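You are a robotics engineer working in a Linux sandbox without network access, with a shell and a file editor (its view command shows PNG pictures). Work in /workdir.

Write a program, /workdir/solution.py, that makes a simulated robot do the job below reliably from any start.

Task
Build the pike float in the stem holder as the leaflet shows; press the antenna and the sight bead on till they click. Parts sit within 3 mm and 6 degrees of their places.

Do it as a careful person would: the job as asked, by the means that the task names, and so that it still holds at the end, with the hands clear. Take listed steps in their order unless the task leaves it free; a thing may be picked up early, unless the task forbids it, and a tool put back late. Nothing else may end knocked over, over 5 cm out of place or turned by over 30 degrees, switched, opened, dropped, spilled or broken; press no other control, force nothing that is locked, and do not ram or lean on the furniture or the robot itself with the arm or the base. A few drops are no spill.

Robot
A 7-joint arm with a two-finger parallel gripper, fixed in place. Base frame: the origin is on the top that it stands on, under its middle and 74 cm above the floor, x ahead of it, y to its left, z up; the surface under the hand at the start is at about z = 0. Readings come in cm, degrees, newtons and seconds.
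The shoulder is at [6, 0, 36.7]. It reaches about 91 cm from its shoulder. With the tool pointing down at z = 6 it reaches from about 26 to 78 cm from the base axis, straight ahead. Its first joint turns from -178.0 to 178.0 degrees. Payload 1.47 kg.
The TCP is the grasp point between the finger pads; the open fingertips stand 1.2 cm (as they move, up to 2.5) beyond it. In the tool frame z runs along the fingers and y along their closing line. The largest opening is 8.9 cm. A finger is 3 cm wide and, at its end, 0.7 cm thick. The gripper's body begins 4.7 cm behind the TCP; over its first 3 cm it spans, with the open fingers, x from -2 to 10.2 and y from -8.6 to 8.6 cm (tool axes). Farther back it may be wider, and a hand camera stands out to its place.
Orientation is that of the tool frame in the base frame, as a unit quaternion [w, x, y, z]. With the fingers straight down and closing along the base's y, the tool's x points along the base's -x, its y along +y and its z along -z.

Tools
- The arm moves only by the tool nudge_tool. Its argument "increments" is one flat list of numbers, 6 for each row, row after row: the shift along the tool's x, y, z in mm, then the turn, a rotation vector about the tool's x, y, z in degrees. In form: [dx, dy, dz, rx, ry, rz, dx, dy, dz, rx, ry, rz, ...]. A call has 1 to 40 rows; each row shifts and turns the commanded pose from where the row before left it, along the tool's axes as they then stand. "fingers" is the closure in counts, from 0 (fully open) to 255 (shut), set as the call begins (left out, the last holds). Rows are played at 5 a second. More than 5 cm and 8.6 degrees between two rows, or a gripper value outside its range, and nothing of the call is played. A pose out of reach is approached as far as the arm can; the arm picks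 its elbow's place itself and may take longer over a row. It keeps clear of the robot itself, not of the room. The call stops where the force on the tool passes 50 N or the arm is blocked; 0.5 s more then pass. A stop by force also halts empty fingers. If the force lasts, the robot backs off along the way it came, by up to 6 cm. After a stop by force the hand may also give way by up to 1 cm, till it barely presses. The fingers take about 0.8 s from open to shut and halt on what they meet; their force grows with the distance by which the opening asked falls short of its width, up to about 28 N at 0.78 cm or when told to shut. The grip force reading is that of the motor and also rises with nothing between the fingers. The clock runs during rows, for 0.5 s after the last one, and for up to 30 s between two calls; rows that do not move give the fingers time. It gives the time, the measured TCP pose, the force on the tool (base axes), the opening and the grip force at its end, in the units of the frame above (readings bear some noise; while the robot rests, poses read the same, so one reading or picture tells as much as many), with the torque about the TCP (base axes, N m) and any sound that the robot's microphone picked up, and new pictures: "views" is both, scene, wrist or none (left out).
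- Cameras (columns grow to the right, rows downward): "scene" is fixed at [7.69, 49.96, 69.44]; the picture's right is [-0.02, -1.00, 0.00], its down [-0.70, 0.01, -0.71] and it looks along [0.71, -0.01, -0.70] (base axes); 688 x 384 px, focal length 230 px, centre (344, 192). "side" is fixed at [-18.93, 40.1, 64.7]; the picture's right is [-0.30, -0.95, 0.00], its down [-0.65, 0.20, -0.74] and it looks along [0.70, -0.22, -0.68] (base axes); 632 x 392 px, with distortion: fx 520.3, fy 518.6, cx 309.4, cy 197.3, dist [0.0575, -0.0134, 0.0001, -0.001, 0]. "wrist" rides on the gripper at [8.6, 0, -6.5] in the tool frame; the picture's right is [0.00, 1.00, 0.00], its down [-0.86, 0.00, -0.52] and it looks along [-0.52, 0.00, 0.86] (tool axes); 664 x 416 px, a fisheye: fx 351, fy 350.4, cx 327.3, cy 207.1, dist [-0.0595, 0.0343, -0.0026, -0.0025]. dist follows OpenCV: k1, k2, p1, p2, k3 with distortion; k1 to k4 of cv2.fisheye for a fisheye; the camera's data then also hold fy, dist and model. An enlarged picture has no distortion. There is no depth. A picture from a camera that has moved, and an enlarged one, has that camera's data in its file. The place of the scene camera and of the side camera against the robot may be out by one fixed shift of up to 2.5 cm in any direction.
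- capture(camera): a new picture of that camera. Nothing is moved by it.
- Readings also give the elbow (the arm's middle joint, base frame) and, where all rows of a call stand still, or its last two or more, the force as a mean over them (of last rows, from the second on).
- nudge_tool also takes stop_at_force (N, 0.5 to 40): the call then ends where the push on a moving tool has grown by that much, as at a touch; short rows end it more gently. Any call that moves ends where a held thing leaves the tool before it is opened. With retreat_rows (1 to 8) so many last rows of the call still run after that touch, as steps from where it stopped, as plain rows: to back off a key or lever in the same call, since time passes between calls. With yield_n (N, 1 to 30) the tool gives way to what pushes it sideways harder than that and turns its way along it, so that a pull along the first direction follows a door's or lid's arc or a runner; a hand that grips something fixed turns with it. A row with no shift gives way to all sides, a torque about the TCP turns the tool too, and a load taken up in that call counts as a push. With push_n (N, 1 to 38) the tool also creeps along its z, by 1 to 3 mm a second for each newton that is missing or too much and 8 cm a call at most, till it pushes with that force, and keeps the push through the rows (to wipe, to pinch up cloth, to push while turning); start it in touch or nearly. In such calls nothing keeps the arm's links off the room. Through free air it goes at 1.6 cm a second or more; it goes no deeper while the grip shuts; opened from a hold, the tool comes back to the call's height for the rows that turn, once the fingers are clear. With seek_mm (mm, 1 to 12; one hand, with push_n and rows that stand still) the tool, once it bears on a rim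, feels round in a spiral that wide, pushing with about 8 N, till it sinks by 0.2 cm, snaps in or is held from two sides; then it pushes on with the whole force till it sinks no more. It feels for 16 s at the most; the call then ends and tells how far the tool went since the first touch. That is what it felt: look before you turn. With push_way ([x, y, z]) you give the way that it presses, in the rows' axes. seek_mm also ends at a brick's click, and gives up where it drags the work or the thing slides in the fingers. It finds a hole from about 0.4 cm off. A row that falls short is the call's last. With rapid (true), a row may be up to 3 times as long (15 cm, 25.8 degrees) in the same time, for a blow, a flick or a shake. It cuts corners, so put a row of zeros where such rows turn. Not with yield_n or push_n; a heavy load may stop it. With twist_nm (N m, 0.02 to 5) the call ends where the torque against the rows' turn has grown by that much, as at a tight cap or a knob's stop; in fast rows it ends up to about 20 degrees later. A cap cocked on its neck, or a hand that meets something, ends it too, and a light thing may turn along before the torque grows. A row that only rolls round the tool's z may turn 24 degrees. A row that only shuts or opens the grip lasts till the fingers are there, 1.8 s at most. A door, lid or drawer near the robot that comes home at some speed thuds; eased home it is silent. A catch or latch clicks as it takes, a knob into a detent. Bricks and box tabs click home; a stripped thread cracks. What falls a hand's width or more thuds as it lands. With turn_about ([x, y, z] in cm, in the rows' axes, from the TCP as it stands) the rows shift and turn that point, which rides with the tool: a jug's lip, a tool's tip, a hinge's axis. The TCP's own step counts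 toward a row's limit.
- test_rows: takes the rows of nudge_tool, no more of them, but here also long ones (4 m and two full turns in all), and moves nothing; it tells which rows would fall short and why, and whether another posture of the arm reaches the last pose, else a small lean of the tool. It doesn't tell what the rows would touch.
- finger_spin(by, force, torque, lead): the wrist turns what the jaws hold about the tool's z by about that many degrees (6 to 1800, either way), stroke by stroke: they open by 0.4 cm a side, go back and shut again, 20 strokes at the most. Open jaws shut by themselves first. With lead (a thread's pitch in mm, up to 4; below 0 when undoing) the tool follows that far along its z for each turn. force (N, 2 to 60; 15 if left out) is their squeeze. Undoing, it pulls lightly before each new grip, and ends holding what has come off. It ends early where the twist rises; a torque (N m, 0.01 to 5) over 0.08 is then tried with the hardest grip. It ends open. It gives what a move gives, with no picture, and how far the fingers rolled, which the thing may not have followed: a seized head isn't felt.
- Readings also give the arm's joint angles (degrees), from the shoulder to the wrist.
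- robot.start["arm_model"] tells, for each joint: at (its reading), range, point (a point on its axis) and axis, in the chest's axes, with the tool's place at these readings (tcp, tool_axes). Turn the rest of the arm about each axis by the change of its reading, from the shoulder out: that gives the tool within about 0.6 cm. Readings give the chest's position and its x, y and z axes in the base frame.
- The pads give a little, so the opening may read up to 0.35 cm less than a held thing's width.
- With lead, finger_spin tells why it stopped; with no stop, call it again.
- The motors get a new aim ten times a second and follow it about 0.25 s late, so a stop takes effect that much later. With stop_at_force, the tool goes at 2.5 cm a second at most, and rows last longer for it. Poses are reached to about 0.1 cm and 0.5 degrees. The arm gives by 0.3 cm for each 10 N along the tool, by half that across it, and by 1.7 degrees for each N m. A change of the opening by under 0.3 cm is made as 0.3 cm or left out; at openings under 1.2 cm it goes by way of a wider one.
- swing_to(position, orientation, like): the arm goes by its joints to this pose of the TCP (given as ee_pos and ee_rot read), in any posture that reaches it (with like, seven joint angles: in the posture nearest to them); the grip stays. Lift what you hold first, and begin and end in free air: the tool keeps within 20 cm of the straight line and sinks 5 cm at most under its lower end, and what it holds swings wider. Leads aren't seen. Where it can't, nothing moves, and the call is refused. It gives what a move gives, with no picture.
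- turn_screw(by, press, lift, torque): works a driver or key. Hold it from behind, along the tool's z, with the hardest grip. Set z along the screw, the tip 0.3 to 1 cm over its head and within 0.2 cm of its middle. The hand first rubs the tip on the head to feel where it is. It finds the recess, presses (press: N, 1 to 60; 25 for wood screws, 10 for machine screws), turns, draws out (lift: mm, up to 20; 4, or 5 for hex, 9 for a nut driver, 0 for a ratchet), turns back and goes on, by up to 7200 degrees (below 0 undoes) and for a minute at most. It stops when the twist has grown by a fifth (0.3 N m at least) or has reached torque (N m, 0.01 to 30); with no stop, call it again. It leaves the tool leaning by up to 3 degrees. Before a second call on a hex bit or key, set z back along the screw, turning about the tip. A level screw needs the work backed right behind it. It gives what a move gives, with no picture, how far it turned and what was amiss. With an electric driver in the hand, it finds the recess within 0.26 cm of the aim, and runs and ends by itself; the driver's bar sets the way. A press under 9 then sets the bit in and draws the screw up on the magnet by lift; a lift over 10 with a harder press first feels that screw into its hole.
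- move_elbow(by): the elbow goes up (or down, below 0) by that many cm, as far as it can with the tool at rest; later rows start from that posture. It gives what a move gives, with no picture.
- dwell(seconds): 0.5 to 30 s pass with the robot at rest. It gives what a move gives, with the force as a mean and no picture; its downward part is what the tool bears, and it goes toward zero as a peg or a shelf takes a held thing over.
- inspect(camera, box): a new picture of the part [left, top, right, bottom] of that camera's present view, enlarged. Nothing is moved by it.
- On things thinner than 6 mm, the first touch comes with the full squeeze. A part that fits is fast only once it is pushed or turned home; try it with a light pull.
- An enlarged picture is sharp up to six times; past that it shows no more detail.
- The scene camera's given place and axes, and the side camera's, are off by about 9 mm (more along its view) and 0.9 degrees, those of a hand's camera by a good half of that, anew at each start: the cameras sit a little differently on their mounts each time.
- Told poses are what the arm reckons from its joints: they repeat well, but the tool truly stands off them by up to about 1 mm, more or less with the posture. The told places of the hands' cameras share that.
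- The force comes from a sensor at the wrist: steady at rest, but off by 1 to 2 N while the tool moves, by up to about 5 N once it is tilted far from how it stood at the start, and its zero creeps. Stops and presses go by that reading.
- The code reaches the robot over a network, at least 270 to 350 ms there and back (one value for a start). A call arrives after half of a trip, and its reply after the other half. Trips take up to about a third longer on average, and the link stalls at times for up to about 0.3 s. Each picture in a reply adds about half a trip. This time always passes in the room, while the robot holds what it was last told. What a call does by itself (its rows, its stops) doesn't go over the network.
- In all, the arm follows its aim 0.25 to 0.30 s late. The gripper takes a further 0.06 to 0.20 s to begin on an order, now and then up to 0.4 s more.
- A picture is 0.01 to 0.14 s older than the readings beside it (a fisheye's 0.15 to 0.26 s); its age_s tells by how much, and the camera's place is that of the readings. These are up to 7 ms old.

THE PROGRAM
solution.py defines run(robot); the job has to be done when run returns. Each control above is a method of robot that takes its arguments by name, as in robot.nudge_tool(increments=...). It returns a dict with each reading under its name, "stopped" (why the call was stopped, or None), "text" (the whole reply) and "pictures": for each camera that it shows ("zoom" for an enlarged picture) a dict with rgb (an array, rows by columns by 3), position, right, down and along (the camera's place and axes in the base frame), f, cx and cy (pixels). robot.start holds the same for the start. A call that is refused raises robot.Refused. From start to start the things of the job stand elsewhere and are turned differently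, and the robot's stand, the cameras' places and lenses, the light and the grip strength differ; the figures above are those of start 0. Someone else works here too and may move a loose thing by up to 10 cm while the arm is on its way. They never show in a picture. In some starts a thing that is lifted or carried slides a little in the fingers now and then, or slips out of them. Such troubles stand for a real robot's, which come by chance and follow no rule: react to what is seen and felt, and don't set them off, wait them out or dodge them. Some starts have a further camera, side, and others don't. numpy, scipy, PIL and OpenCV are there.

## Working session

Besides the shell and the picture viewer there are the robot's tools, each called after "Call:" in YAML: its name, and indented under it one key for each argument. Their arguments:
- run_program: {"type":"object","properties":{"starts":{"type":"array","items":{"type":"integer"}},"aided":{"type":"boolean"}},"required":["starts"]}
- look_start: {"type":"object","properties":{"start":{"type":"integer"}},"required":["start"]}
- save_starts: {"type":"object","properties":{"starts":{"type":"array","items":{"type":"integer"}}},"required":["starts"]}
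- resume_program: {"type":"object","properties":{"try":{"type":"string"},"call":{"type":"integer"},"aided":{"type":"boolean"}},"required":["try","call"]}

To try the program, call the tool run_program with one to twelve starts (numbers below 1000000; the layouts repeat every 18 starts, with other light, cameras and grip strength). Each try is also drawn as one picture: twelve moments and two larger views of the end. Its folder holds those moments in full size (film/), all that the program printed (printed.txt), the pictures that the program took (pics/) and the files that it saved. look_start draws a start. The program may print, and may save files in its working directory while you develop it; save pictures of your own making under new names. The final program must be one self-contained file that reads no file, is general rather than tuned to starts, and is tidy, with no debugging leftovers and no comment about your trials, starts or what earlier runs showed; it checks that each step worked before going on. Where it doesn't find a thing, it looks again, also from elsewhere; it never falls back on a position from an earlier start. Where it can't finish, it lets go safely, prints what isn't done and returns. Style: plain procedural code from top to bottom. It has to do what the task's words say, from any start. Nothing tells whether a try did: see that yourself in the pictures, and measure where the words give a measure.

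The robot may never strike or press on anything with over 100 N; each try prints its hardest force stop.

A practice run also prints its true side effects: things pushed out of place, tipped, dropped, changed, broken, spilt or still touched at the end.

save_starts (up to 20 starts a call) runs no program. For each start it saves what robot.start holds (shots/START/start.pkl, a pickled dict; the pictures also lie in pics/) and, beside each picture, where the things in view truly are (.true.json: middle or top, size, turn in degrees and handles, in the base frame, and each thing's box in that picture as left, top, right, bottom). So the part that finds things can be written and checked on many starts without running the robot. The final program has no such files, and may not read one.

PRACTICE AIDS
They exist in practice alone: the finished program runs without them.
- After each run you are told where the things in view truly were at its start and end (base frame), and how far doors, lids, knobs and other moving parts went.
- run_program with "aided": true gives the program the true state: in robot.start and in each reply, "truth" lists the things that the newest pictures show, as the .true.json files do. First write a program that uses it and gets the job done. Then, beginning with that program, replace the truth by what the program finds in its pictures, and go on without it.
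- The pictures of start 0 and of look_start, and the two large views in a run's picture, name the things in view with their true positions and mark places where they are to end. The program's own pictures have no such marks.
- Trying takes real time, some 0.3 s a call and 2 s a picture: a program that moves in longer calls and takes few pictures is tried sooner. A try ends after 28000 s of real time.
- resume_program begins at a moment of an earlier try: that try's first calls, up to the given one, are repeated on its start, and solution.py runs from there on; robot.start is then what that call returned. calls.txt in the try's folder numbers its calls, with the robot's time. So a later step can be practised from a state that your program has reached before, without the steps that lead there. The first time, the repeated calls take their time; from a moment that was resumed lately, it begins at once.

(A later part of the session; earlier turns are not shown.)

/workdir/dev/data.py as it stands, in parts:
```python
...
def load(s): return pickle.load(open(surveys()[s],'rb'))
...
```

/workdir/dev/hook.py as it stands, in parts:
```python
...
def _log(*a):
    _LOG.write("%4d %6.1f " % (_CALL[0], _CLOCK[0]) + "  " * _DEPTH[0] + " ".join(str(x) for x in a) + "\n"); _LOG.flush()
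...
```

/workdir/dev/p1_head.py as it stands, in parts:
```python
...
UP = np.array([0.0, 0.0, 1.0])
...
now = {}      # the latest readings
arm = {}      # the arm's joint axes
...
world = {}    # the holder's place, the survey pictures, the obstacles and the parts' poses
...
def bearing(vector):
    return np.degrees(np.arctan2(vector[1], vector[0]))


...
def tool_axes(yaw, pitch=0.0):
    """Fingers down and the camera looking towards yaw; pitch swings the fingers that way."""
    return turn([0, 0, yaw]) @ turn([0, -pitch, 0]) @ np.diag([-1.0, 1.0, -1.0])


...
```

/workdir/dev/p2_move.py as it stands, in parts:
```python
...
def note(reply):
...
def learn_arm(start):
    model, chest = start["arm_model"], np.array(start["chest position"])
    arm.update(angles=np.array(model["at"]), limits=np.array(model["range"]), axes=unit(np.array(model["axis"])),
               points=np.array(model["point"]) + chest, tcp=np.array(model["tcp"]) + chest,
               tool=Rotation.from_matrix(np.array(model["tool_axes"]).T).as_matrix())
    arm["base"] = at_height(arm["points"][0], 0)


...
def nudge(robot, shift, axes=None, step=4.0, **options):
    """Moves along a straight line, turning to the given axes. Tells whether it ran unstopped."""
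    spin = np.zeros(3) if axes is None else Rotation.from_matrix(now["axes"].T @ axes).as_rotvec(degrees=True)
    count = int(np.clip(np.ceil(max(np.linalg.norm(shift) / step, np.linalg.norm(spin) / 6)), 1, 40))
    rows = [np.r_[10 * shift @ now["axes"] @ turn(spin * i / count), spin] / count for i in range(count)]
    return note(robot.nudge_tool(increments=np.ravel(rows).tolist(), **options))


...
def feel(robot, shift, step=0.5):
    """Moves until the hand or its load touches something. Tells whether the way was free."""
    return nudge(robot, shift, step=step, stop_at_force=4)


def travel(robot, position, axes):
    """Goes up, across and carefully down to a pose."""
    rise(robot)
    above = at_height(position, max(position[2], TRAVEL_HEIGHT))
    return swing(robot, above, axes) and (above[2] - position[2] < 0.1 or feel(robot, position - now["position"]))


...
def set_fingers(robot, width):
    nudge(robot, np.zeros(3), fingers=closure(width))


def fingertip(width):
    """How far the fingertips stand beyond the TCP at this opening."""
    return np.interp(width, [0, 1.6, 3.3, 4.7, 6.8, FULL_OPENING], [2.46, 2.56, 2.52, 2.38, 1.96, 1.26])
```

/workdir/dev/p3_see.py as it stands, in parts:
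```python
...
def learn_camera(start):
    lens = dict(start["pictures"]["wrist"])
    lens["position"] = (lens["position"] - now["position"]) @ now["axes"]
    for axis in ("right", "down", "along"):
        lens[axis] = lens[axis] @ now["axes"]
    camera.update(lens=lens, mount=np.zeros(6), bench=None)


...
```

```bash
cd /workdir/dev; cat p5_room.py p6_job.py; cat hook.py; cat lg.sh
```

```text
# ---------------------------------------------------------------- keeping clear of things

def height_map(leaving_out):
    """How high things stand on the bench, but for one part."""
    grid = world["grid"]

    def distance(point):
        return np.linalg.norm(grid - at_height(point, 0), axis=2)

    def add(footprint, top):
        heights[footprint] = np.maximum(heights[footprint], top)

    levels = np.cumprod(world["solid"], axis=0).sum(0)
    heights = np.array([0] + LEVELS[1:] + LEVELS[-1:])[levels]
    poses = [(part, world["poses"][part["name"]]) for part in PARTS[world["built"]:] if part["name"] in world["poses"]]
    for part, (centre, _) in poses:
        if part is leaving_out:
            heights[distance(centre) < min(extent(part), 3.3) + 0.9] = 0
    slope = np.minimum(1 + 2.9 * CELL * cv2.distanceTransform(world["bulky"], cv2.DIST_L2, 5), 26.5)
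    heights = np.where(world["bulky"], slope, heights)
    add(distance(world["holder"]) < 4.0, HOLDER_TOP)
    if "board" in world:
        block, peg = world["board"]
        length, width = np.moveaxis((grid - block) @ turn([0, 0, bearing(peg - block)]), 2, 0)[:2]
        add((abs(length - 8) < 11.4) & (abs(width) < 4.1), BOARD_TOP)
        add((abs(length) < 2.1) & (abs(width) < 2.1), 3.4)
        add((abs(abs(length - 12) - 4) < 0.4) & (abs(width) < 0.4), 4.0)
    for part, (centre, axis) in poses + [(part, seated_pose(part)) for part in PARTS[:world["built"]]]:
        for radius, height in part["profile"] if part is not leaving_out else []:
            point = centre + height * axis
            add(distance(point) < radius + 0.1, point[2] + radius * np.hypot(axis[0], axis[1]))
    return heights


def map_room(leaving_out=None, floor=0.0):
    """Notes, for each half cm of height, how far each place is from anything that reaches up there."""
    heights = height_map(leaving_out)
    layers = [(heights > max(level, floor + 0.3)).astype(np.uint8) for level in np.arange(-0.5, 28, 0.5)]
    world["room"] = CELL * np.clip([cv2.distanceTransform(1 - layer, cv2.DIST_L2, 5)
                                    - cv2.distanceTransform(layer, cv2.DIST_L2, 5) for layer in layers], -99, 99)


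def room(points):
    """The least distance of any of the points from an obstacle; below zero inside one."""
    cells = np.round((points - world["grid"][0, 0]) / [CELL, CELL, 0.5]).astype(int).reshape(-1, 3)
    x, y, z = np.clip(cells, 0, [MAP_CELLS - 1, MAP_CELLS - 1, len(world["room"]) - 1]).T
    return world["room"][z, x, y].min()


def box_points(x, y, z, spacing):
    sides = [np.linspace(low, high, int(abs(high - low) / spacing) + 2) for low, high in (x, y, z)]
    return np.stack(np.meshgrid(*sides), -1).reshape(-1, 3)


def hand_points(opening):
    """Points that fill the fingers, and points that fill the rest of the hand, in the tool's axes."""
    half, tip = opening / 2, fingertip(opening)
    finger = np.vstack([box_points((-1.5, 1.5), (half, half + 0.7), (tip, tip - 2.3), 0.8),
                        box_points((-1.5, 1.5), (half, half + 1.6), (tip - 2.3, -2), 1.2)])
    body = [box_points((-1.6, 1.6), (-half - 4.2, half + 4.2), (-2, -4.7), 1.8),
            box_points((-4, 4), (-6.5, 6.5), (-5.5, -11), 2.5),
            box_points((2, 10.4), (-2, 2), (-4.7, -10), 2.5),
            box_points((-7.5, 5), (-5, 5), (-11, -28), 4)]
    return np.vstack([finger, finger * [1, -1, 1]]), np.vstack(body)


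def crowding(hand, positions, axes):
    """A cost that grows as the hand, at any of the positions, comes near things or the bench."""
    fingers, body = (np.array(positions)[:, None] + points @ axes.T for points in hand)
    tightness = np.maximum([1.0 - room(fingers), 2.0 - room(body), 2.0 - body[..., 2].min()], 0)
    return np.sum(tightness ** 2 * [12, 3, 3])


def cheapest(options):
    """Of options (cost, position, axes, ...), the cheapest that the arm can reach and rise from, or None."""
    for option in sorted(options, key=lambda option: option[0]):
        _, position, axes = option[:3]
        if all(posture(point, axes) is not None for point in (position, at_height(position, TRAVEL_HEIGHT))):
            return option
    return None


# ---------------------------------------------------------------- finding and taking a part

def look_at(robot, point, reach):
    """Enlarged pictures of a point from two sides that give a free sight of it."""
    options, views = [], []
    for yaw in range(0, 360, 15):
        for short, pitch in [(10, 0), (17, 18), (25, 25)]:
            position, axes = at_height(point - short * heading(yaw), TRAVEL_HEIGHT), tool_axes(yaw, pitch)
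            lens = position + axes @ camera["lens"]["position"]
            sight = room(np.linspace(point, lens, 40)[5:])
            cost = 0.1 * pitch - 3 * min(sight, 2.5) - 0.3 * min(room(at_height(lens, 22)), 12)
            options.append((cost + 0.03 * np.linalg.norm(lens - now["position"]), position, axes, yaw))
    rise(robot)
    while len(views) < 2 and (option := cheapest(options)):
        _, position, axes, yaw = option
        options = [other for other in options if abs(wrapped(other[3] - yaw)) > 50]
        if swing(robot, position, axes):
            carve(capture(robot))
            views.append(zoom(robot, point, reach))
    return views


def find(robot, part):
    """Looks closely at each place where the part seems to be. Returns its pose, or None."""
    map_room(part)
    for spot in world["spots"][part["name"]]:
        views = look_at(robot, at_height(spot, part["height"] / 2), extent(part) + 2)
        if len(views) == 2:
            centre, axis, score = match_resting(part, views, spot)
            rivals = [shape for shape in LOOKALIKES if shape is not part] if part["radius"] < 1 and part.get("reversible") else []
            if score > 0.55 and all(match_resting(rival, views, centre)[2] < score for rival in rivals):
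                world["poses"][part["name"]] = centre, axis
                return centre, axis
    return None


def upright_pitch(held_axis):
    """The tool's pitch at which a held part stands upright."""
    return bearing([-held_axis[2], -held_axis[0]])


def can_mount(held_axis):
    return -92 < upright_pitch(held_axis) < 30


def plan_grasp(part, centre, axis):
    """The best way to take a resting part, or None: its cost, the tool's position and axes, the opening,
    the part's pose in the hand, and whether the hand would touch something else."""
    floor = centre[2] - rest_height(part, axis)
    floor = max(floor, 0) if floor > 0.5 else 0
    map_room(part, floor)
    width, point, options = grip_width(part), along(part, (centre, axis), part["grip"]), []
    yaws = range(0, 360, 10) if abs(axis[2]) > 0.97 else bearing(axis) + np.array([0, 180])
    for slack in (1.4, 0.7):
        hand = hand_points(width + slack)
        for yaw in yaws:
            for pitch in (0, 12, -12, 24, -24, -36, -48):
                axes = tool_axes(yaw, pitch)
                corner = np.clip(pitch / 20, -1, 1) * (point[2] - floor < 1.6)
                depth = (point[2] - floor - 0.17 - abs(axes[2, 0]) * (1.5 - abs(corner))) / -axes[2, 2]
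                position = point - axes @ [corner, 0, fingertip(width) - min(depth, 1.2)]
                held_axis = axis @ axes
                if part.get("reversible") and not can_mount(held_axis):
                    held_axis = -held_axis
                tightness = crowding(hand, position - np.outer([0, 3.5, 7], axes[:, 2]), axes)
                cost = tightness + (slack < 1)
                cost += 0.08 * abs(upright_pitch(held_axis)) if can_mount(held_axis) else 20 - 0.3 * pitch
                cost += 0.002 * abs(wrapped(yaw - bearing(point - arm["base"]) - 180))
                if depth > 0:
                    held = (centre - position) @ axes, held_axis
                    options.append((cost, position, axes, width + slack, held, tightness > 12))
    return cheapest(options)


def holding(part):
    return abs(now["opening"] - grip_width(part) + 0.05) < 0.3


def let_go(robot):
    set_fingers(robot, now["opening"] + 1.2)
    feel(robot, -3 * now["axes"][:, 2])
    rise(robot)
    set_fingers(robot, FULL_OPENING)


def take(robot, part, plan):
    """Picks the part up, after a last look from close by. Returns its pose in the hand, or None."""
    _, position, axes, opening, held, _ = plan
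    centre, axis = world["poses"][part["name"]]
    set_fingers(robot, opening)
    if travel(robot, position - 7 * axes[:, 2], axes):
        view = zoom(robot, centre, extent(part) + 1.2)
        seen, _, score = match(part, [view], [(centre, axis)], square_grid(0.6, 7), LEVEL_SHIFT)
        position = position + at_height(seen - centre, 0)
        if score > 0.45 and feel(robot, position - axes[:, 2] - now["position"]):
            bring(robot, np.zeros(3), position - axes[:, 2])
            if feel(robot, position - now["position"], 0.15) or np.linalg.norm(position - now["position"]) < 0.25:
                set_fingers(robot, 0)
                view = zoom(robot, seen, extent(part) + 1.2)
                seen = match(part, [view], [(seen, axis)], square_grid(0.15, 3), LEVEL_SHIFT)[0]
                held = (seen - now["position"]) @ now["axes"] * [1, 0, 1], held[1]
                if holding(part) and feel(robot, 4 * UP) and holding(part):
                    return held
    let_go(robot)
    return None


def lay_down(robot, part, held):
    """Lays the held part on a free patch of the bench, as near to upright as the hand can turn it."""
    pitch = upright_pitch(held[1])
    pitch = np.clip(pitch - 360 * (pitch > 130), -60, 24)
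    map_room(part)
    hand, options = hand_points(now["opening"] + 1.2), []
    for spot in at_height(world["holder"], 0) + square_grid(28, 15).reshape(-1, 3):
        for yaw in range(0, 360, 30) if room(spot) > 4 else []:
            axes = tool_axes(yaw, pitch)
            position = spot + UP * rest_height(part, axes @ held[1]) - axes @ held[0]
            cost = crowding(hand, [position], axes) - min(room(spot), 10)
            options.append((cost + 0.2 * abs(np.linalg.norm(spot - arm["base"]) - 52), position, axes, spot))
    _, position, axes, spot = cheapest(options) or (0, now["position"], now["axes"], now["position"])
    if travel(robot, position + UP, axes):
        feel(robot, -1.5 * UP, 0.1)
    let_go(robot)
    world["spots"][part["name"]] = [spot]


def move_aside(robot, part):
    pose = find(robot, part)
    plan = pose and plan_grasp(part, *pose)
    held = plan and take(robot, part, plan)
    if held:
        lay_down(robot, part, held)


def neighbour(part):
    """A loose part that lies right beside this one, or None."""
    poses = world["poses"]
    gaps = [(np.linalg.norm(poses[other["name"]][0] - poses[part["name"]][0]) - other["radius"] - part["radius"], other)
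            for other in PARTS[world["built"] + 1:] if other["name"] in poses]
    gap, other = min(gaps, key=lambda entry: entry[0], default=(np.inf, None))
    return other if gap < 2 else None


# ---------------------------------------------------------------- putting a part on

def receiver(part):
    """The shape that the part goes onto or into, and the height of that shape's top."""
    if part is STEM:
        return HOLE, HOLDER_TOP
    if part is BEAD:
        return ANTENNA, ANTENNA["seat"] + ANTENNA["height"]
    return STEM_TIP, STEM["seat"] + STEM["height"]


def inspect_held(robot, part, held):
    """Measures where the part now sits between the fingers."""
    centre, axis = now["position"] + now["axes"] @ held[0], now["axes"] @ held[1]
    views = [zoom(robot, centre, extent(part) + 1.2)]
    offsets = square_grid(0.9, 13) @ now["axes"].T[[0, 2, 1]]
    still = match(part, views, [(centre, axis)], square_grid(0.15, 3), LEVEL_SHIFT)
    slid = match(part, views, [(centre, axis)], offsets, [1, 1, 1, 6])
    if np.linalg.norm(still[0] - centre) < 0.12 and still[2] > slid[2] - 0.2:
        return held
    return (slid[0] - now["position"]) @ now["axes"], slid[1] @ now["axes"]


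def viewing_places(part, held, target, axes):
    """Two positions of the loaded hand from which the camera sees the target past the fingers."""
    ahead = held[0][2] + rest_height(part, -held[1]) + 4.5
    places = [target - axes @ [3, side, ahead] for side in (-4, 4)]
    lowest = HOLDER_TOP + 3.5 - (axes @ along(part, held, 0))[2]
    return [at_height(place, max(place[2], lowest)) for place in places]


def plan_mount(part, held, target):
    """The tool's axes that hold the part upright and keep the hand clearest at the holder, or None."""
    map_room(part)
    hand, options = hand_points(now["opening"] + 1.2), []
    for turned in range(30, 331, 15):
        axes = tool_axes(bearing(target - arm["base"]) + turned, upright_pitch(held[1]))
        position, places = target - axes @ along(part, held, 0), viewing_places(part, held, target, axes)
        if all(posture(place, axes) is not None for place in places + [position - 4 * UP]):
            cost = crowding((hand[1], hand[1]), places + [position], axes)
            options.append((cost + 0.01 * abs(turned - 180), position, axes))
    option = cheapest(options)
    return option and option[2]


def thread(robot, part, held, target):
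    """Sets the part's underside on the target, trying places around it until the part slides on."""
    mouth = along(part, held, 0)
    around_it = [0.18 * heading(angle) for angle in range(0, 360, 60)] + [0.36 * heading(angle) for angle in range(0, 360, 30)]
    for offset in [np.zeros(3)] + around_it:
        bring(robot, mouth, target + offset + 0.4 * UP)
        feel(robot, -1.1 * UP, 0.1)
        if not holding(part):
            return False
        depth = target[2] - (now["position"] + now["axes"] @ mouth)[2]
        if depth > 0.45:
            return True
        nudge(robot, UP * (depth + 0.5))
    return False


def press(robot):
    """Presses straight down, harder step by step, until there is a click; then takes the load off."""
    start, given = now["position"], np.zeros(3)
    while not now["clicked"] and np.linalg.norm(now["force"]) < 42 and given[2] > -4:
        shift = at_height(0.8 * (start - now["position"]), -0.25)
        given += shift
        if not nudge(robot, shift):
            return
    nudge(robot, -given)


def mount(robot, part, held):
    """Puts the held part on the float and lets go. Tells whether it got that far."""
    shape, top = receiver(part)
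    target = at_height(world["holder"], top)
    axes = plan_mount(part, held, target)
    if axes is None:
        return False
    first, second = viewing_places(part, held, target, axes)
    if not travel(robot, first, axes):
        return False
    views = [zoom(robot, target, shape["height"] + 2)]
    if not feel(robot, second - now["position"], 1.0):
        return False
    views.append(zoom(robot, target, shape["height"] + 2))
    pose = target - UP * shape["height"] / 2, UP
    *pose, score = match(shape, views, [pose], square_grid(1.2, 25), [1, 1, 0.05, 1])
    if score > 0.4:
        target = along(shape, pose, shape["height"])
    held = inspect_held(robot, part, held)
    above = target - axes @ along(part, held, 0) + 1.5 * UP
    if above[2] > now["position"][2]:
        nudge(robot, at_height(now["position"], above[2]) - now["position"])
    feel(robot, at_height(above, now["position"][2]) - now["position"], 1.0)
    feel(robot, above - now["position"])
    now["clicked"] = False
    if not thread(robot, part, held, target):
        return False
    lowest = part["seat"] - 0.4 - (axes @ along(part, held, 0))[2]
    feel(robot, UP * (max(lowest, STEM["seat"] + STEM["height"] - 4.2) - now["position"][2]), 0.15)
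    let_go(robot)
    return True


def on_float(robot, part):
    """Looks for the part on the float. Returns its pose there, or None."""
    map_room(part)
    centre, axis = seated_pose(part)
    views = look_at(robot, centre, extent(part) + 2)
    centre, axis, score = match(part, views, [(centre, axis)], square_grid(0.8, 9), [1, 1, 1, 2])
    return (centre, axis) if score > 0.45 and abs(centre[2] - seated_pose(part)[0][2]) < 0.35 else None


def press_with_fingertips(robot, part, pose):
    """Presses on the part's top with the shut fingers."""
    axes = tool_axes(bearing(world["holder"] - arm["base"]) + 180)
    set_fingers(robot, 0)
    if travel(robot, along(part, pose, part["height"]) + UP * (fingertip(0) + 1), axes) and not feel(robot, -1.6 * UP, 0.1):
        press(robot)
    let_go(robot)


def add_part(robot, part):
    """Finds, takes and mounts one part, starting over where a step fails. Tells whether it is on."""
    fresh = True
    for attempt in range(8):
        if not fresh:
            survey_again(robot, part, attempt)
        fresh = False
        pose = find(robot, part)
        plan = pose and plan_grasp(part, *pose)
        if plan and plan[-1] and attempt < 4 and neighbour(part):
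            move_aside(robot, neighbour(part))
            continue
        held = plan and take(robot, part, plan)
        if held and can_mount(held[1]) and mount(robot, part, held):
            pose = on_float(robot, part)
            if pose and part.get("clicks") and not now["clicked"]:
                press_with_fingertips(robot, part, pose)
                return now["clicked"]
            if pose:
                return True
        elif held and holding(part):
            lay_down(robot, part, held)
            fresh = True
        elif held:
            let_go(robot)
    return False


def run(robot):
    note(robot.start)
    learn_arm(robot.start)
    learn_camera(robot.start)
    world.clear()
    world["built"] = 0
    if find_holder(robot):
        while world["built"] < len(PARTS) and add_part(robot, PARTS[world["built"]]):
            world["built"] += 1
    rise(robot)
    if world["built"] < len(PARTS):
        print("Not put on:", ", ".join(part["name"] for part in PARTS[world["built"]:]))


# ================================================================ DEV HOOK
import pickle as _pk, time as _tm, traceback as _tb
_LOG = open("log.txt", "w"); _DEPTH = [0]; _TRUTH = {}; _CALL = [0]; _CLOCK = [0.0]; _REC = []
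np.set_printoptions(suppress=True, precision=2, linewidth=200)
def _log(*a):
    _LOG.write("%4d %6.1f " % (_CALL[0], _CLOCK[0]) + "  " * _DEPTH[0] + " ".join(str(x) for x in a) + "\n"); _LOG.flush()
def _fmt(x):
    if isinstance(x, dict): return x.get("name", "view" if "rgb" in x else "shape")
    if isinstance(x, np.ndarray):
        if x.shape == (3, 3):
            return "R(yaw %.0f pitch %.1f)" % (bearing(x[:, 1]) - 90, bearing([-x[2, 2], -x[2, 0]]))
        return str(x) if x.size <= 12 else "arr%s" % (x.shape,)
    if isinstance(x, (list, tuple)): return "(" + ", ".join(_fmt(y) for y in x[:6]) + ")"
    if isinstance(x, (float, np.floating)): return "%.2f" % x
    if isinstance(x, _Proxy): return ""
    return str(x)
def _true(part):
    t = _TRUTH.get("float stem" if part is STEM else part.get("name"))
    return "" if t is None else "TRUE %s tilt %s" % (t["centre"], t.get("tilt"))
class _Proxy:
    def __init__(s, r): s._r = r; s.start = r.start; s.Refused = r.Refused
    def __getattr__(s, name):
        f = getattr(s._r, name)
        def g(**k):
            _CALL[0] += 1
            try: r = f(**k)
            except s._r.Refused as e:
                _log("REFUSED", name, e); raise
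            _CLOCK[0] = r.get("clock", _CLOCK[0])
            for t in r.get("truth", []) or []: _TRUTH[t["name"]] = t
            if "ee_pos" in r:
                heard = [l for l in r["text"].split("\n") if not l.startswith(("clock", "ee_", "ft_force", "moment", "opening", "finger_force", "joint angles", "elbow", "joints allow", "chest", "mean force", "stopped"))]
                _log("-", name[:5], r["ee_pos"], "F", r["ft_force"], "op", r["opening"], ("STOP " + r["stopped"][:90]) if r["stopped"] else "", [h[:90] for h in heard] or "")
            return r
        return g
def _wrap(name, show=True):
    f = globals()[name]
    def g(*a, **k):
        t = _tm.process_time()
        if show: _log(">", name, *[_fmt(x) for x in a])
        _DEPTH[0] += 1
        try: r = f(*a, **k)
        finally: _DEPTH[0] -= 1
        part = next((x for x in a if isinstance(x, dict) and "name" in x), None)
        _log("<", name, "" if show else _fmt(a[0]) if a else "", _fmt(r), _true(part) if part else "", "cpu %.1f" % (_tm.process_time() - t))
        if name == "match" and "model" not in a[1][0] or name == "match" and a[1][0].get("model") != "fisheye":
            if a[0] is not HOLE or len(a[1]) > 1:
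                ims = []
                for v in a[1]:
                    im = v["rgb"].copy(); P, _ = outline(a[0], r[1], eye(v) - r[0])
                    for u in np.clip(project(v, r[0] + P), -999, 9999): cv2.circle(im, tuple(int(x * 16) for x in u), 20, (0, 255, 255), -1, cv2.LINE_AA, 4)
                    ims.append(cv2.resize(im, (400, 400), interpolation=cv2.INTER_AREA))
                im = np.hstack(ims); cv2.putText(im, "%d %s %.2f" % (_CALL[0], _fmt(a[0]), r[2]), (4, 18), 0, 0.6, (255, 255, 255), 2)
                _REC.append(0); cv2.imwrite("m_%04d_%03d.jpg" % (_CALL[0], len(_REC)), im[..., ::-1])
        if name == "map_bench":
            for p in PARTS[world["built"]:]: _log("  spots", p["name"], _fmt([s[:2] for s in world["spots"][p["name"]]]), _fmt(world["poses"].get(p["name"])), _true(p))
        if name == "calibrate": _log("  mount", camera["mount"])
        if name in ("find", "take", "mount", "on_float") and not r: print(_CALL[0], name, "failed", part["name"])
        return r
    globals()[name] = g
for _n in "find_holder study_holder survey_again find take lay_down mount thread press on_float press_with_fingertips add_part inspect_held".split(): _wrap(_n)
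for _n in "match calibrate holder_spot map_bench plan_grasp plan_mount".split(): _wrap(_n, False)
_develop = develop
_VIEWS = []
def develop(view, tool):
    _VIEWS.append((_CALL[0], {k: v for k, v in view.items() if k != "rgb"}, cv2.imencode(".png", view["rgb"])[1], tool, now["position"], dict(_TRUTH)))
    return _develop(view, tool)
_run = run
def run(robot):
    for t in robot.start.get("truth", []) or []: _TRUTH[t["name"]] = t
    try: _run(_Proxy(robot))
    except Exception:
        _log(_tb.format_exc()); print(_tb.format_exc()[-1200:])
    finally:
        _pk.dump((_VIEWS, {k: camera.get(k) for k in ("mount", "bench")}, world.get("holder")), open("views.pkl", "wb"))
        print("built", world.get("built"), "calls", _CALL[0], "clock", _CLOCK[0], "cpu %.0f" % _tm.process_time())
#!/bin/bash
# lg.sh run from to
awk -v a=$2 -v b=$3 '$1>=a && $1<=b' /workdir/runs/$1/log.txt | grep -v "> \(find\|take\|add_p\|on_f\|insp\|mount\|thread\|lay_d\)" | sed 's/ cpu [0-9.]*$//; s/the force on the tool changed by as much.*/touch/; s/   */ /g' | cut -c1-${4:-170}
```

```bash
cd /workdir/dev; ls ../runs | tail -20; ./lg.sh 013_start9 345 420 150
```

```text
009_start9
010_start10
010_start13
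010_start14
010_start15
010_start16
010_start17
011_start19
011_start21
011_start22
011_start27
011_start30
011_start32
012_start10
013_start1
013_start12
013_start14
013_start3
013_start4
013_start9
 345 727.9 - nudge [53.45, 40.99, 28.99] F [0.4, -0.6, 0.3] op 2.61 
 346 730.4 - swing [44.0, 38.24, 29.07] F [0.4, -0.6, 0.3] op 2.61 
 347 737.9 - nudge [43.99, 38.22, 12.81] F [0.3, -0.7, 0.5] op 2.61 
 348 737.9 < match lime antenna ([43.94 38.27 3.82], [0. 0. 1.], 0.95) TRUE [44.0, 38.2, 3.8] tilt 0
 349 741.8 - nudge [44.0, 38.23, 6.95] F [0.2, -0.7, 0.4] op 2.61 
 350 742.8 - nudge [43.88, 38.3, 6.97] F [0.4, -0.7, 0.4] op 2.61 
 351 743.9 - nudge [44.02, 38.21, 6.97] F [0.3, -0.7, 0.2] op 2.61 
 352 745.0 - nudge [43.9, 38.29, 6.95] F [0.3, -0.8, 0.3] op 2.61 
 353 746.0 - nudge [43.91, 38.28, 6.95] F [0.2, -0.7, 0.4] op 2.61 
 354 748.3 - nudge [43.92, 38.3, 5.88] F [0.4, -0.7, 0.4] op 2.61 
 355 749.8 - nudge [43.92, 38.3, 5.9] F [0.3, -0.7, 0.6] op 1.19 
 356 749.8 < match lime antenna ([43.92 38.23 3.82], [0. 0. 1.], 0.56) TRUE [44.0, 38.2, 3.8] tilt 0
 357 752.9 - nudge [43.88, 38.29, 9.91] F [0.2, -0.6, 0.2] op 1.19 
 357 752.9 < take ([-0.07 0. 2.08], [ 0. 0. -1.]) TRUE [44.0, 38.2, 7.8] tilt 0
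 357 752.9 < plan_mount lime antenna R(yaw -152 pitch -0.0) TRUE [44.0, 38.2, 7.8] tilt 0
 358 755.3 - nudge [43.98, 38.36, 29.04] F [0.2, -0.7, 0.2] op 1.19 
 359 757.9 - swing [55.69, 21.91, 29.02] F [0.0, -0.6, 0.2] op 1.19 
 360 760.4 - nudge [55.69, 21.82, 25.14] F [0.1, -0.7, 0.3] op 1.19 
 362 765.9 - nudge [51.94, 28.89, 25.14] F [0.2, -0.9, 0.4] op 1.19 
 363 765.9 < match shape ([56.46 26.77 15.38], [0.01 0. 1. ], 0.72) 
 364 765.9 < match lime antenna ([51.85 28.88 23.06], [ 0. -0. 1.], 0.60) TRUE [51.9, 28.8, 23.1] tilt 0
 364 765.9 < match lime antenna ([51.67 28.79 22.89], [-0.02 -0.01 1. ], 0.61) TRUE [51.9, 28.8, 23.1] tilt 0
 364 765.9 < inspect_held ([-0.07 0. 2.08], [ 0. 0. -1.]) TRUE [51.9, 28.8, 23.1] tilt 0
 365 770.3 - nudge [56.58, 26.73, 25.15] F [0.3, -0.6, 0.4] op 1.19 
 366 772.4 - nudge [56.54, 26.75, 22.24] F [0.4, -0.5, 0.4] op 1.19 
 367 773.4 - nudge [56.54, 26.77, 21.07] F [0.5, -0.6, 0.5] op 1.19 
 368 776.5 - nudge [56.56, 26.77, 20.01] F [0.1, -0.7, 0.3] op 1.19 
 368 776.5 < thread True TRUE [56.5, 26.7, 17.9] tilt 0
 369 778.3 - nudge [56.62, 26.81, 19.87] F [0.3, -0.7, 1.2] op 1.19 STOP stopped in row 5: touch
 370 779.8 - nudge [56.53, 26.82, 19.88] F [0.3, -0.6, 0.3] op 2.38 
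 371 781.9 - nudge [56.51, 26.81, 22.83] F [0.4, -0.8, 0.4] op 2.38 
 372 783.1 - nudge [56.45, 26.83, 29.03] F [0.3, -0.8, -0.1] op 2.38 
 373 785.0 - nudge [56.5, 26.81, 29.02] F [0.1, -0.7, 0.4] op 8.88 
 373 785.0 < mount True TRUE [56.5, 26.7, 17.8] tilt 0
 374 787.2 - swing [65.15, 31.76, 28.99] F [0.1, -0.7, 0.2] op 8.88 
 377 790.4 - swing [65.12, 21.74, 29.03] F [0.2, -0.7, 0.5] op 8.88 
 379 790.4 < match lime antenna ([56.51 26.79 17.8 ], [ 0. -0. 1.], 0.94) TRUE [56.5, 26.7, 17.8] tilt 0
 379 790.4 < on_float ([56.51 26.79 17.8 ], [ 0. -0. 1.]) TRUE [56.5, 26.7, 17.8] tilt 0
 379 790.4 > press_with_fingertips lime antenna ([56.51 26.79 17.8 ], [ 0. -0. 1.])
 380 793.8 - nudge [65.12, 21.79, 29.0] F [0.2, -0.6, 0.4] op 0.0 
 381 795.8 - swing [56.5, 26.77, 29.05] F [0.2, -0.9, 0.3] op 0.0 
 382 798.7 - nudge [56.5, 26.79, 23.94] F [0.0, -0.6, 0.5] op 0.0 
 383 802.5 - nudge [56.53, 26.77, 23.0] F [0.0, -0.7, 1.5] op 0.0 STOP stopped in row 15: touch
 383 802.5 > press 
 384 803.6 - nudge [56.61, 26.79, 22.94] F [0.0, -0.8, 3.7] op 0.0 
 385 804.6 - nudge [56.59, 26.88, 22.95] F [0.2, -0.7, 6.8] op 0.0 
 386 805.7 - nudge [56.67, 26.77, 22.9] F [0.3, -0.8, 9.5] op 0.0 
 387 806.8 - nudge [56.61, 26.75, 22.91] F [0.1, -0.8, 11.5] op 0.0 
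 388 807.9 - nudge [56.62, 26.93, 22.89] F [0.2, -0.7, 15.3] op 0.0 
 389 808.9 - nudge [56.6, 26.76, 22.89] F [0.0, -0.9, 18.1] op 0.0 
 390 810.0 - nudge [56.67, 26.85, 22.88] F [0.2, -0.6, 21.7] op 0.0 
 391 811.1 - nudge [56.6, 26.84, 22.83] F [-0.3, -0.6, 23.5] op 0.0 
 392 812.1 - nudge [56.6, 26.81, 22.79] F [-0.3, -0.5, 26.6] op 0.0 
 393 813.2 - nudge [56.65, 26.77, 22.79] F [-0.1, -0.5, 28.9] op 0.0 
 394 814.3 - nudge [56.64, 26.89, 22.77] F [0.1, -0.4, 32.7] op 0.0 
 395 815.4 - nudge [56.62, 26.84, 22.77] F [0.1, -0.5, 35.3] op 0.0 
 396 816.5 - nudge [56.6, 26.79, 22.75] F [0.1, -0.4, 37.7] op 0.0 
 397 817.5 - nudge [56.68, 26.83, 22.74] F [0.1, -0.5, 41.3] op 0.0 
 398 818.6 - nudge [56.64, 26.86, 22.74] F [0.2, -0.5, 44.1] op 0.0 
 399 819.7 - nudge [56.59, 26.78, 22.97] F [0.1, -0.8, 2.2] op 0.0 
 399 819.7 < press None 
 400 820.9 - nudge [56.63, 26.83, 23.02] F [0.2, -0.7, 2.7] op 1.19 
 401 823.2 - nudge [56.61, 26.78, 25.95] F [0.1, -0.7, 0.3] op 1.19 
 402 824.3 - nudge [56.61, 26.77, 28.92] F [0.1, -1.0, 0.2] op 1.19 
 403 826.2 - nudge [56.62, 26.84, 28.98] F [0.3, -0.7, 0.3] op 8.88 
 403 826.2 < press_with_fingertips None TRUE [56.5, 26.7, 17.8] tilt 0
 403 826.2 < add_part False TRUE [56.5, 26.7, 17.8] tilt 0
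```

```bash
cd /workdir/dev; ls ../runs/013_start12; grep -n "press_with_fingertips" ../runs/013_start12/log.txt ../runs/012_start10/log.txt ../runs/013_start14/log.txt | cut -c1-200
```

```text
calls.txt
film
film.png
log.txt
m_0044_001.jpg
m_0050_002.jpg
m_0054_003.jpg
m_0059_004.jpg
m_0066_005.jpg
m_0067_006.jpg
m_0067_007.jpg
m_0082_008.jpg
m_0088_009.jpg
m_0088_010.jpg
m_0088_011.jpg
m_0092_012.jpg
m_0097_013.jpg
m_0104_014.jpg
m_0105_015.jpg
m_0105_016.jpg
m_0120_017.jpg
m_0126_018.jpg
m_0130_019.jpg
m_0139_020.jpg
m_0146_021.jpg
m_0147_022.jpg
m_0147_023.jpg
m_0166_024.jpg
m_0172_025.jpg
m_0178_026.jpg
m_0182_027.jpg
m_0186_028.jpg
m_0217_029.jpg
m_0221_030.jpg
m_0225_031.jpg
m_0240_032.jpg
m_0244_033.jpg
m_0249_034.jpg
m_0256_035.jpg
m_0257_036.jpg
m_0257_037.jpg
m_0275_038.jpg
m_0281_039.jpg
m_0285_040.jpg
m_0293_041.jpg
m_0300_042.jpg
m_0301_043.jpg
m_0301_044.jpg
m_0317_045.jpg
m_0323_046.jpg
m_0327_047.jpg
m_0336_048.jpg
m_0343_049.jpg
m_0344_050.jpg
m_0344_051.jpg
m_0363_052.jpg
m_0369_053.jpg
m_0369_054.jpg
m_0369_055.jpg
m_0373_056.jpg
m_0377_057.jpg
m_0384_058.jpg
m_0385_059.jpg
m_0385_060.jpg
m_0400_061.jpg
m_0406_062.jpg
m_0410_063.jpg
m_0415_064.jpg
m_0422_065.jpg
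m_0423_066.jpg
m_0423_067.jpg
m_0439_068.jpg
m_0458_069.jpg
m_0462_070.jpg
m_0471_071.jpg
m_0478_072.jpg
m_0479_073.jpg
m_0479_074.jpg
m_0498_075.jpg
pics
printed.txt
solution.py
views.pkl
../runs/013_start12/log.txt:555: 439  953.6   > press_with_fingertips  lime antenna ([ 51.8  -14.05  17.87], [ 0. -0.  1.])
../runs/013_start12/log.txt:571: 452  980.0   < press_with_fingertips  None TRUE [51.8, -14.0, 17.7] tilt 0 cpu 0.0
../runs/013_start12/log.txt:628: 498 1063.7   > press_with_fingertips  red sight bead ([ 51.83 -14.04  20.78], [-0.  0.  1.])
../runs/013_start12/log.txt:646: 513 1092.5   < press_with_fingertips  None TRUE [51.8, -14.0, 20.7] tilt 0 cpu 0.0
../runs/012_start10/log.txt:526: 423  840.3   > press_with_fingertips  lime antenna ([41.49 26.81 17.82], [ 0.01 -0.    1.  ])
../runs/012_start10/log.txt:555: 449  878.8   < press_with_fingertips  None TRUE [41.5, 26.7, 17.7] tilt 0 cpu 0.1
../runs/013_start14/log.txt:541: 437  913.2   > press_with_fingertips  lime antenna ([46.41 26.72 17.88], [ 0. -0.  1.])
../runs/013_start14/log.txt:566: 459  949.3   < press_with_fingertips  None TRUE [46.5, 26.7, 17.8] tilt 0 cpu 0.1
```

```bash
cd /workdir/dev; ./lg.sh 013_start12 432 452 150; echo; ./lg.sh 013_start12 498 513 150; echo;  ./lg.sh 012_start10 405 449 150; echo; ./lg.sh 013_start14 420 459 150
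```

```text
 432 946.0 - nudge [51.69, -14.03, 28.89] F [-0.9, -0.4, -0.3] op 2.32 
 433 947.7 - nudge [51.74, -14.06, 28.95] F [-0.7, -0.4, 0.2] op 8.83 
 433 947.7 < mount True TRUE [51.8, -14.1, 17.8] tilt 0
 434 950.1 - swing [54.31, -23.65, 28.95] F [-0.7, -0.2, 0.2] op 8.83 
 437 953.6 - swing [44.58, -21.04, 28.98] F [-0.6, -0.2, 0.4] op 8.83 
 439 953.6 < match lime antenna ([ 51.8 -14.05 17.87], [ 0. -0. 1.], 0.92) TRUE [51.8, -14.1, 17.8] tilt 0
 439 953.6 < on_float ([ 51.8 -14.05 17.87], [ 0. -0. 1.]) TRUE [51.8, -14.1, 17.8] tilt 0
 439 953.6 > press_with_fingertips lime antenna ([ 51.8 -14.05 17.87], [ 0. -0. 1.])
 440 957.2 - nudge [44.6, -21.05, 28.97] F [-0.4, -0.3, 0.1] op 0.0 
 441 960.4 - swing [51.85, -14.01, 29.02] F [-0.9, -0.1, 0.1] op 0.0 
 442 963.4 - nudge [51.79, -14.04, 24.1] F [-0.8, -0.4, 0.3] op 0.0 
 443 967.5 - nudge [51.85, -14.07, 23.01] F [-0.5, -0.2, 1.0] op 0.0 STOP stopped in row 16: touch
 443 967.5 > press 
 444 968.6 - nudge [51.86, -14.12, 22.98] F [-0.9, -0.3, 4.9] op 0.0 
 445 969.7 - nudge [51.92, -14.08, 22.92] F [-0.8, -0.3, 7.7] op 0.0 
 446 970.9 - nudge [51.96, -14.09, 22.9] F [-0.9, -0.3, 10.6] op 0.0 
 447 972.0 - nudge [51.96, -14.13, 22.79] F [-0.8, -0.4, 12.3] op 0.0 ['heard: snap']
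 448 973.1 - nudge [51.76, -14.0, 22.88] F [-0.6, -0.4, 0.2] op 0.0 
 448 973.1 < press None 
 449 974.6 - nudge [51.76, -14.0, 22.95] F [-0.8, -0.3, 0.4] op 1.2 
 450 976.9 - nudge [51.79, -14.08, 26.01] F [-0.8, -0.2, 0.2] op 1.2 
 451 978.0 - nudge [51.74, -14.06, 28.99] F [-0.7, -0.4, 0.3] op 1.2 
 452 980.0 - nudge [51.76, -14.08, 28.98] F [-0.8, -0.4, 0.1] op 8.87 
 452 980.0 < press_with_fingertips None TRUE [51.8, -14.0, 17.7] tilt 0
 452 980.0 < add_part True TRUE [51.8, -14.0, 17.7] tilt 0

 498 1063.7 < match red sight bead ([ 51.83 -14.04 20.78], [-0. 0. 1.], 0.97) TRUE [51.8, -14.0, 20.8] tilt 0
 498 1063.7 < on_float ([ 51.83 -14.04 20.78], [-0. 0. 1.]) TRUE [51.8, -14.0, 20.8] tilt 0
 498 1063.7 > press_with_fingertips red sight bead ([ 51.83 -14.04 20.78], [-0. 0. 1.])
 499 1067.1 - nudge [43.08, -8.99, 29.01] F [-0.5, -0.2, 0.4] op 0.0 
 500 1071.4 - swing [51.79, -14.11, 29.04] F [-0.7, -0.1, 0.2] op 0.0 
 501 1073.8 - nudge [51.86, -13.98, 25.2] F [-0.8, -0.2, 0.3] op 0.0 
 502 1077.9 - nudge [51.9, -14.04, 24.15] F [-0.6, -0.1, 1.3] op 0.0 STOP stopped in row 16: touch
 502 1077.9 > press 
 503 1079.0 - nudge [51.93, -13.96, 24.11] F [-0.8, 0.0, 4.5] op 0.0 
 504 1080.0 - nudge [52.01, -14.02, 24.11] F [-0.6, -0.1, 7.6] op 0.0 
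 505 1081.1 - nudge [52.04, -14.12, 24.1] F [-0.5, -0.2, 10.6] op 0.0 
 506 1082.3 - nudge [51.95, -14.08, 24.08] F [-0.5, -0.2, 13.6] op 0.0 
 507 1083.3 - nudge [52.06, -14.1, 24.05] F [-0.7, -0.2, 17.1] op 0.0 
 508 1084.5 - nudge [51.98, -14.05, 23.95] F [-0.5, -0.1, 19.8] op 0.0 ['heard: snap']
 509 1085.6 - nudge [51.84, -13.91, 24.03] F [-0.7, -0.2, 0.3] op 0.0 
 509 1085.6 < press None 
 510 1087.1 - nudge [51.82, -13.94, 24.1] F [-0.7, -0.1, 0.5] op 1.2 
 511 1089.4 - nudge [51.86, -13.96, 27.12] F [-0.8, -0.1, 0.4] op 1.2 
 512 1090.4 - nudge [51.84, -13.97, 29.04] F [-0.7, -0.3, 0.6] op 1.2 
 513 1092.5 - nudge [51.84, -13.96, 29.02] F [-0.8, -0.1, 0.6] op 8.87 
 513 1092.5 < press_with_fingertips None TRUE [51.8, -14.0, 20.7] tilt 0
 513 1092.5 < add_part True TRUE [51.8, -14.0, 20.7] tilt 0

 405 819.7 - nudge [41.85, 27.22, 20.8] F [0.0, -0.1, 22.7] op 1.2 
 406 820.8 - nudge [41.88, 27.09, 20.78] F [-0.2, -0.1, 24.2] op 1.2 
 407 821.9 - nudge [41.89, 27.19, 20.77] F [-0.3, -0.2, 27.2] op 1.2 
 408 823.0 - nudge [41.25, 26.73, 19.21] F [0.2, -0.1, 4.9] op 1.15 
 409 824.1 - nudge [41.67, 27.01, 19.06] F [0.1, 0.3, 5.6] op 1.15 
 410 825.2 - nudge [41.84, 27.08, 19.05] F [-0.1, -0.1, 7.6] op 1.15 
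 411 826.3 - nudge [41.87, 27.15, 19.01] F [0.0, 0.0, 9.1] op 1.15 
 412 827.4 - nudge [41.88, 27.16, 18.97] F [0.1, -0.1, 10.3] op 1.15 
 413 828.7 - nudge [41.73, 26.96, 20.79] F [-0.2, 0.1, -0.9] op 1.15 
 413 828.7 < press None 
 414 830.0 - nudge [41.76, 26.96, 20.81] F [-0.3, 0.1, -0.9] op 2.33 
 415 832.3 - nudge [41.77, 27.02, 23.82] F [-0.1, 0.0, -0.9] op 2.33 
 416 833.6 - nudge [41.73, 26.93, 28.99] F [-0.4, 0.1, -0.7] op 2.33 
 417 835.3 - nudge [41.75, 26.95, 28.96] F [-0.4, 0.0, -0.7] op 8.88 
 417 835.3 < mount True TRUE [41.5, 26.7, 17.8] tilt 0
 418 837.1 - swing [50.13, 31.83, 28.92] F [-0.2, 0.0, -0.9] op 8.88 
 421 840.3 - swing [50.14, 21.71, 29.0] F [-0.1, 0.3, -0.4] op 8.88 
 423 840.3 < match lime antenna ([41.49 26.81 17.82], [ 0.01 -0. 1. ], 0.93) TRUE [41.5, 26.7, 17.8] tilt 0
 423 840.3 < on_float ([41.49 26.81 17.82], [ 0.01 -0. 1. ]) TRUE [41.5, 26.7, 17.8] tilt 0
 423 840.3 > press_with_fingertips lime antenna ([41.49 26.81 17.82], [ 0.01 -0. 1. ])
 424 843.6 - nudge [50.14, 21.76, 28.99] F [-0.3, 0.2, -0.6] op 0.0 
 425 845.8 - swing [41.48, 26.85, 29.04] F [-0.2, 0.1, -0.8] op 0.0 
 426 848.7 - nudge [41.56, 26.73, 24.0] F [-0.2, 0.2, -0.7] op 0.0 
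 427 852.4 - nudge [41.61, 26.73, 23.06] F [-0.2, 0.0, 0.4] op 0.0 STOP stopped in row 14: touch
 427 852.4 > press 
 428 853.5 - nudge [41.66, 26.77, 23.04] F [-0.2, 0.0, 2.7] op 0.0 
 429 854.6 - nudge [41.61, 26.77, 23.02] F [-0.1, 0.3, 4.5] op 0.0 
 430 855.7 - nudge [41.64, 26.7, 23.01] F [-0.1, 0.2, 5.9] op 0.0 
 431 856.8 - nudge [41.69, 26.84, 22.98] F [-0.3, 0.1, 8.6] op 0.0 
 432 857.9 - nudge [41.64, 26.74, 22.98] F [-0.2, -0.1, 10.1] op 0.0 
 433 859.0 - nudge [41.66, 26.75, 22.97] F [-0.3, -0.1, 11.5] op 0.0 
 434 860.1 - nudge [41.7, 26.75, 22.92] F [-0.2, -0.2, 13.6] op 0.0 
 435 861.2 - nudge [41.7, 26.82, 22.91] F [-0.2, -0.1, 15.8] op 0.0 
 436 862.3 - nudge [41.63, 26.78, 22.87] F [-0.1, 0.1, 17.3] op 0.0 
 437 863.4 - nudge [41.66, 26.8, 22.87] F [0.1, 0.1, 20.1] op 0.0 
 438 864.5 - nudge [41.67, 26.76, 22.86] F [0.0, 0.2, 21.7] op 0.0 
 439 865.6 - nudge [41.71, 26.73, 22.86] F [0.0, 0.0, 23.3] op 0.0 
 440 866.7 - nudge [41.62, 26.8, 22.88] F [0.1, 0.0, 26.3] op 0.0 
 441 867.8 - nudge [41.7, 26.78, 22.84] F [0.1, 0.0, 27.9] op 0.0 
 442 868.9 - nudge [41.69, 26.77, 22.84] F [0.0, -0.1, 29.6] op 0.0 
 443 870.0 - nudge [41.66, 26.81, 22.83] F [0.3, -0.1, 32.5] op 0.0 
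 444 871.1 - nudge [41.68, 26.68, 22.8] F [0.3, -0.2, 34.1] op 0.0 
 445 872.2 - nudge [41.51, 26.65, 22.96] F [-0.2, -0.1, -0.8] op 0.0 ['heard: snap']
 445 872.2 < press None 
 446 873.7 - nudge [41.61, 26.76, 22.98] F [-0.2, 0.0, -0.8] op 1.2 
 447 875.8 - nudge [41.56, 26.72, 25.98] F [-0.4, 0.1, -1.0] op 1.2 
 448 876.9 - nudge [41.52, 26.7, 29.07] F [-0.2, 0.0, -0.9] op 1.2 
 449 878.8 - nudge [41.54, 26.71, 29.03] F [-0.2, 0.1, -1.0] op 8.88 
 449 878.8 < press_with_fingertips None TRUE [41.5, 26.7, 17.7] tilt 0
 449 878.8 < add_part True TRUE [41.5, 26.7, 17.7] tilt 0

 420 889.2 - nudge [46.4, 26.64, 22.31] F [0.3, -0.4, 0.3] op 1.15 
 421 890.3 - nudge [46.36, 26.63, 21.15] F [0.2, -0.2, 0.2] op 1.15 
 422 891.5 - nudge [46.47, 26.67, 21.28] F [0.4, -0.3, 0.4] op 1.15 
 423 892.5 - nudge [46.3, 26.72, 21.14] F [0.1, -0.4, 0.4] op 1.15 
 424 893.6 - nudge [46.52, 26.65, 21.19] F [-0.1, -0.4, 0.5] op 1.15 
 425 894.7 - nudge [46.36, 26.65, 21.13] F [0.1, -0.3, 0.4] op 1.15 
 426 897.8 - nudge [46.37, 26.62, 20.1] F [0.3, -0.2, 0.2] op 1.15 
 426 897.8 < thread True TRUE [46.4, 26.7, 17.9] tilt 0
 427 899.6 - nudge [46.45, 26.68, 19.98] F [0.3, -0.5, 0.7] op 1.15 STOP stopped in row 5: touch
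 428 901.1 - nudge [46.35, 26.64, 19.93] F [0.3, -0.2, 0.5] op 2.3 
 429 903.3 - nudge [46.39, 26.65, 22.97] F [0.3, -0.5, 0.3] op 2.3 
 430 904.6 - nudge [46.41, 26.66, 28.95] F [-0.1, -0.5, -0.1] op 2.3 
 431 906.3 - nudge [46.44, 26.67, 28.95] F [0.1, -0.5, 0.3] op 8.89 
 431 906.3 < mount True TRUE [46.5, 26.7, 17.8] tilt 0
 432 909.6 - swing [49.06, 16.99, 28.94] F [0.1, -0.1, 0.1] op 8.89 
 435 913.2 - swing [39.35, 19.68, 28.99] F [0.1, 0.0, 0.2] op 8.89 
 437 913.2 < match lime antenna ([46.41 26.72 17.88], [ 0. -0. 1.], 0.92) TRUE [46.5, 26.7, 17.8] tilt 0
 437 913.2 < on_float ([46.41 26.72 17.88], [ 0. -0. 1.]) TRUE [46.5, 26.7, 17.8] tilt 0
 437 913.2 > press_with_fingertips lime antenna ([46.41 26.72 17.88], [ 0. -0. 1.])
 438 916.5 - nudge [39.38, 19.69, 28.98] F [0.2, 0.0, 0.4] op 0.0 
 439 920.9 - swing [46.43, 26.75, 28.96] F [0.1, -0.4, 0.5] op 0.0 
 440 923.7 - nudge [46.43, 26.7, 24.22] F [0.3, -0.1, 0.4] op 0.0 
 441 927.8 - nudge [46.54, 26.76, 22.98] F [0.3, -0.2, 1.7] op 0.0 STOP stopped in row 16: touch
 441 927.8 > press 
 442 928.8 - nudge [46.5, 26.76, 22.95] F [0.2, -0.1, 5.1] op 0.0 
 443 929.9 - nudge [46.65, 26.88, 22.95] F [0.3, 0.0, 8.0] op 0.0 
 444 931.0 - nudge [46.61, 26.79, 22.91] F [0.1, -0.3, 10.9] op 0.0 
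 445 932.1 - nudge [46.61, 26.81, 22.9] F [0.3, -0.3, 13.7] op 0.0 
 446 933.2 - nudge [46.66, 26.87, 22.92] F [0.3, 0.1, 17.6] op 0.0 
 447 934.3 - nudge [46.67, 26.81, 22.81] F [0.2, 0.1, 19.4] op 0.0 
 448 935.3 - nudge [46.67, 26.79, 22.8] F [0.4, 0.2, 23.2] op 0.0 
 449 936.4 - nudge [46.63, 26.85, 22.8] F [0.4, 0.2, 26.1] op 0.0 
 450 937.5 - nudge [46.59, 26.84, 22.79] F [0.2, 0.6, 30.7] op 0.0 
 451 938.5 - nudge [46.63, 26.76, 22.79] F [0.3, 0.6, 33.2] op 0.0 
 452 939.6 - nudge [46.7, 26.89, 22.77] F [0.2, 0.6, 37.5] op 0.0 
 453 940.7 - nudge [46.67, 26.91, 22.77] F [0.4, 0.9, 40.5] op 0.0 
 454 941.8 - nudge [46.58, 26.75, 22.77] F [0.1, 0.7, 43.1] op 0.0 
 455 942.8 - nudge [46.43, 26.7, 22.98] F [0.0, 0.0, 1.6] op 0.0 
 455 942.8 < press None 
 456 944.1 - nudge [46.49, 26.76, 23.07] F [0.1, -0.2, 2.8] op 1.19 
 457 946.4 - nudge [46.49, 26.72, 25.93] F [0.2, -0.2, 0.5] op 1.19 
 458 947.4 - nudge [46.48, 26.73, 29.02] F [0.0, 0.1, 0.2] op 1.19 
 459 949.3 - nudge [46.48, 26.73, 29.02] F [0.0, -0.2, 0.3] op 8.89 
 459 949.3 < press_with_fingertips None TRUE [46.5, 26.7, 17.8] tilt 0
 459 949.3 < add_part False TRUE [46.5, 26.7, 17.8] tilt 0
```

```bash
cd /workdir/dev; sed -n 375,384p ../runs/013_start9/calls.txt | cut -c1-160; ls ../shots/9; cat > mkx.sh <<'EOF'
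#!/bin/bash
# mkx.sh experiment.py : builds solution.py with the experiment's _run
cd /workdir/dev
cat p1_head.py p2_move.py p3_see.py p4_survey.py p5_room.py p6_job.py hook.py $1 > ../solution.py
python3 -c "import ast;ast.parse(open('/workdir/solution.py').read())" && wc -l ../solution.py
EOF
chmod +x mkx.sh
cat > x1.py <<'EOF'

def _run(robot):
    s0 = _pk.load(open("/workdir/shots/9/start.pkl", "rb"))
    note(s0); learn_arm(s0); learn_camera(s0)
    note(robot.dwell(seconds=0.5))
    world["holder"] = np.array([56.51, 26.79, 3.0])
    top = np.array([56.51, 26.79, 20.6])
    axes = tool_axes(bearing(world["holder"] - arm["base"]) + 180)
    set_fingers(robot, 0)
    travel(robot, top + UP * (fingertip(0) + 1), axes); feel(robot, -1.6 * UP, 0.1)
    now["clicked"] = False
    p0 = now["position"]
    for n in (15, 25, 32, 38):
        _log("push_n", n)
        r = robot.nudge_tool(increments=[0] * 6 * 20, push_n=n); note(r)
        _log([ (t["name"], t["centre"], t.get("tilt")) for t in r.get("truth", []) if t["name"] in ("float stem", "lime antenna", "white collar")])
        if now["clicked"]: break
    print("clicked", now["clicked"])
    nudge(robot, UP * 5)
    print("clicked", now["clicked"])
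EOF
./mkx.sh x1.py
```

```text
375 787.5 s capture
376 788.1 s inspect
377 790.4 s swing_to
378 790.7 s capture
379 791.3 s inspect
380 793.8 s nudge_tool
381 795.8 s swing_to
382 798.7 s nudge_tool
383 802.5 s nudge_tool
384 803.6 s nudge_tool
pics
start.pkl
1131 ../solution.py
```

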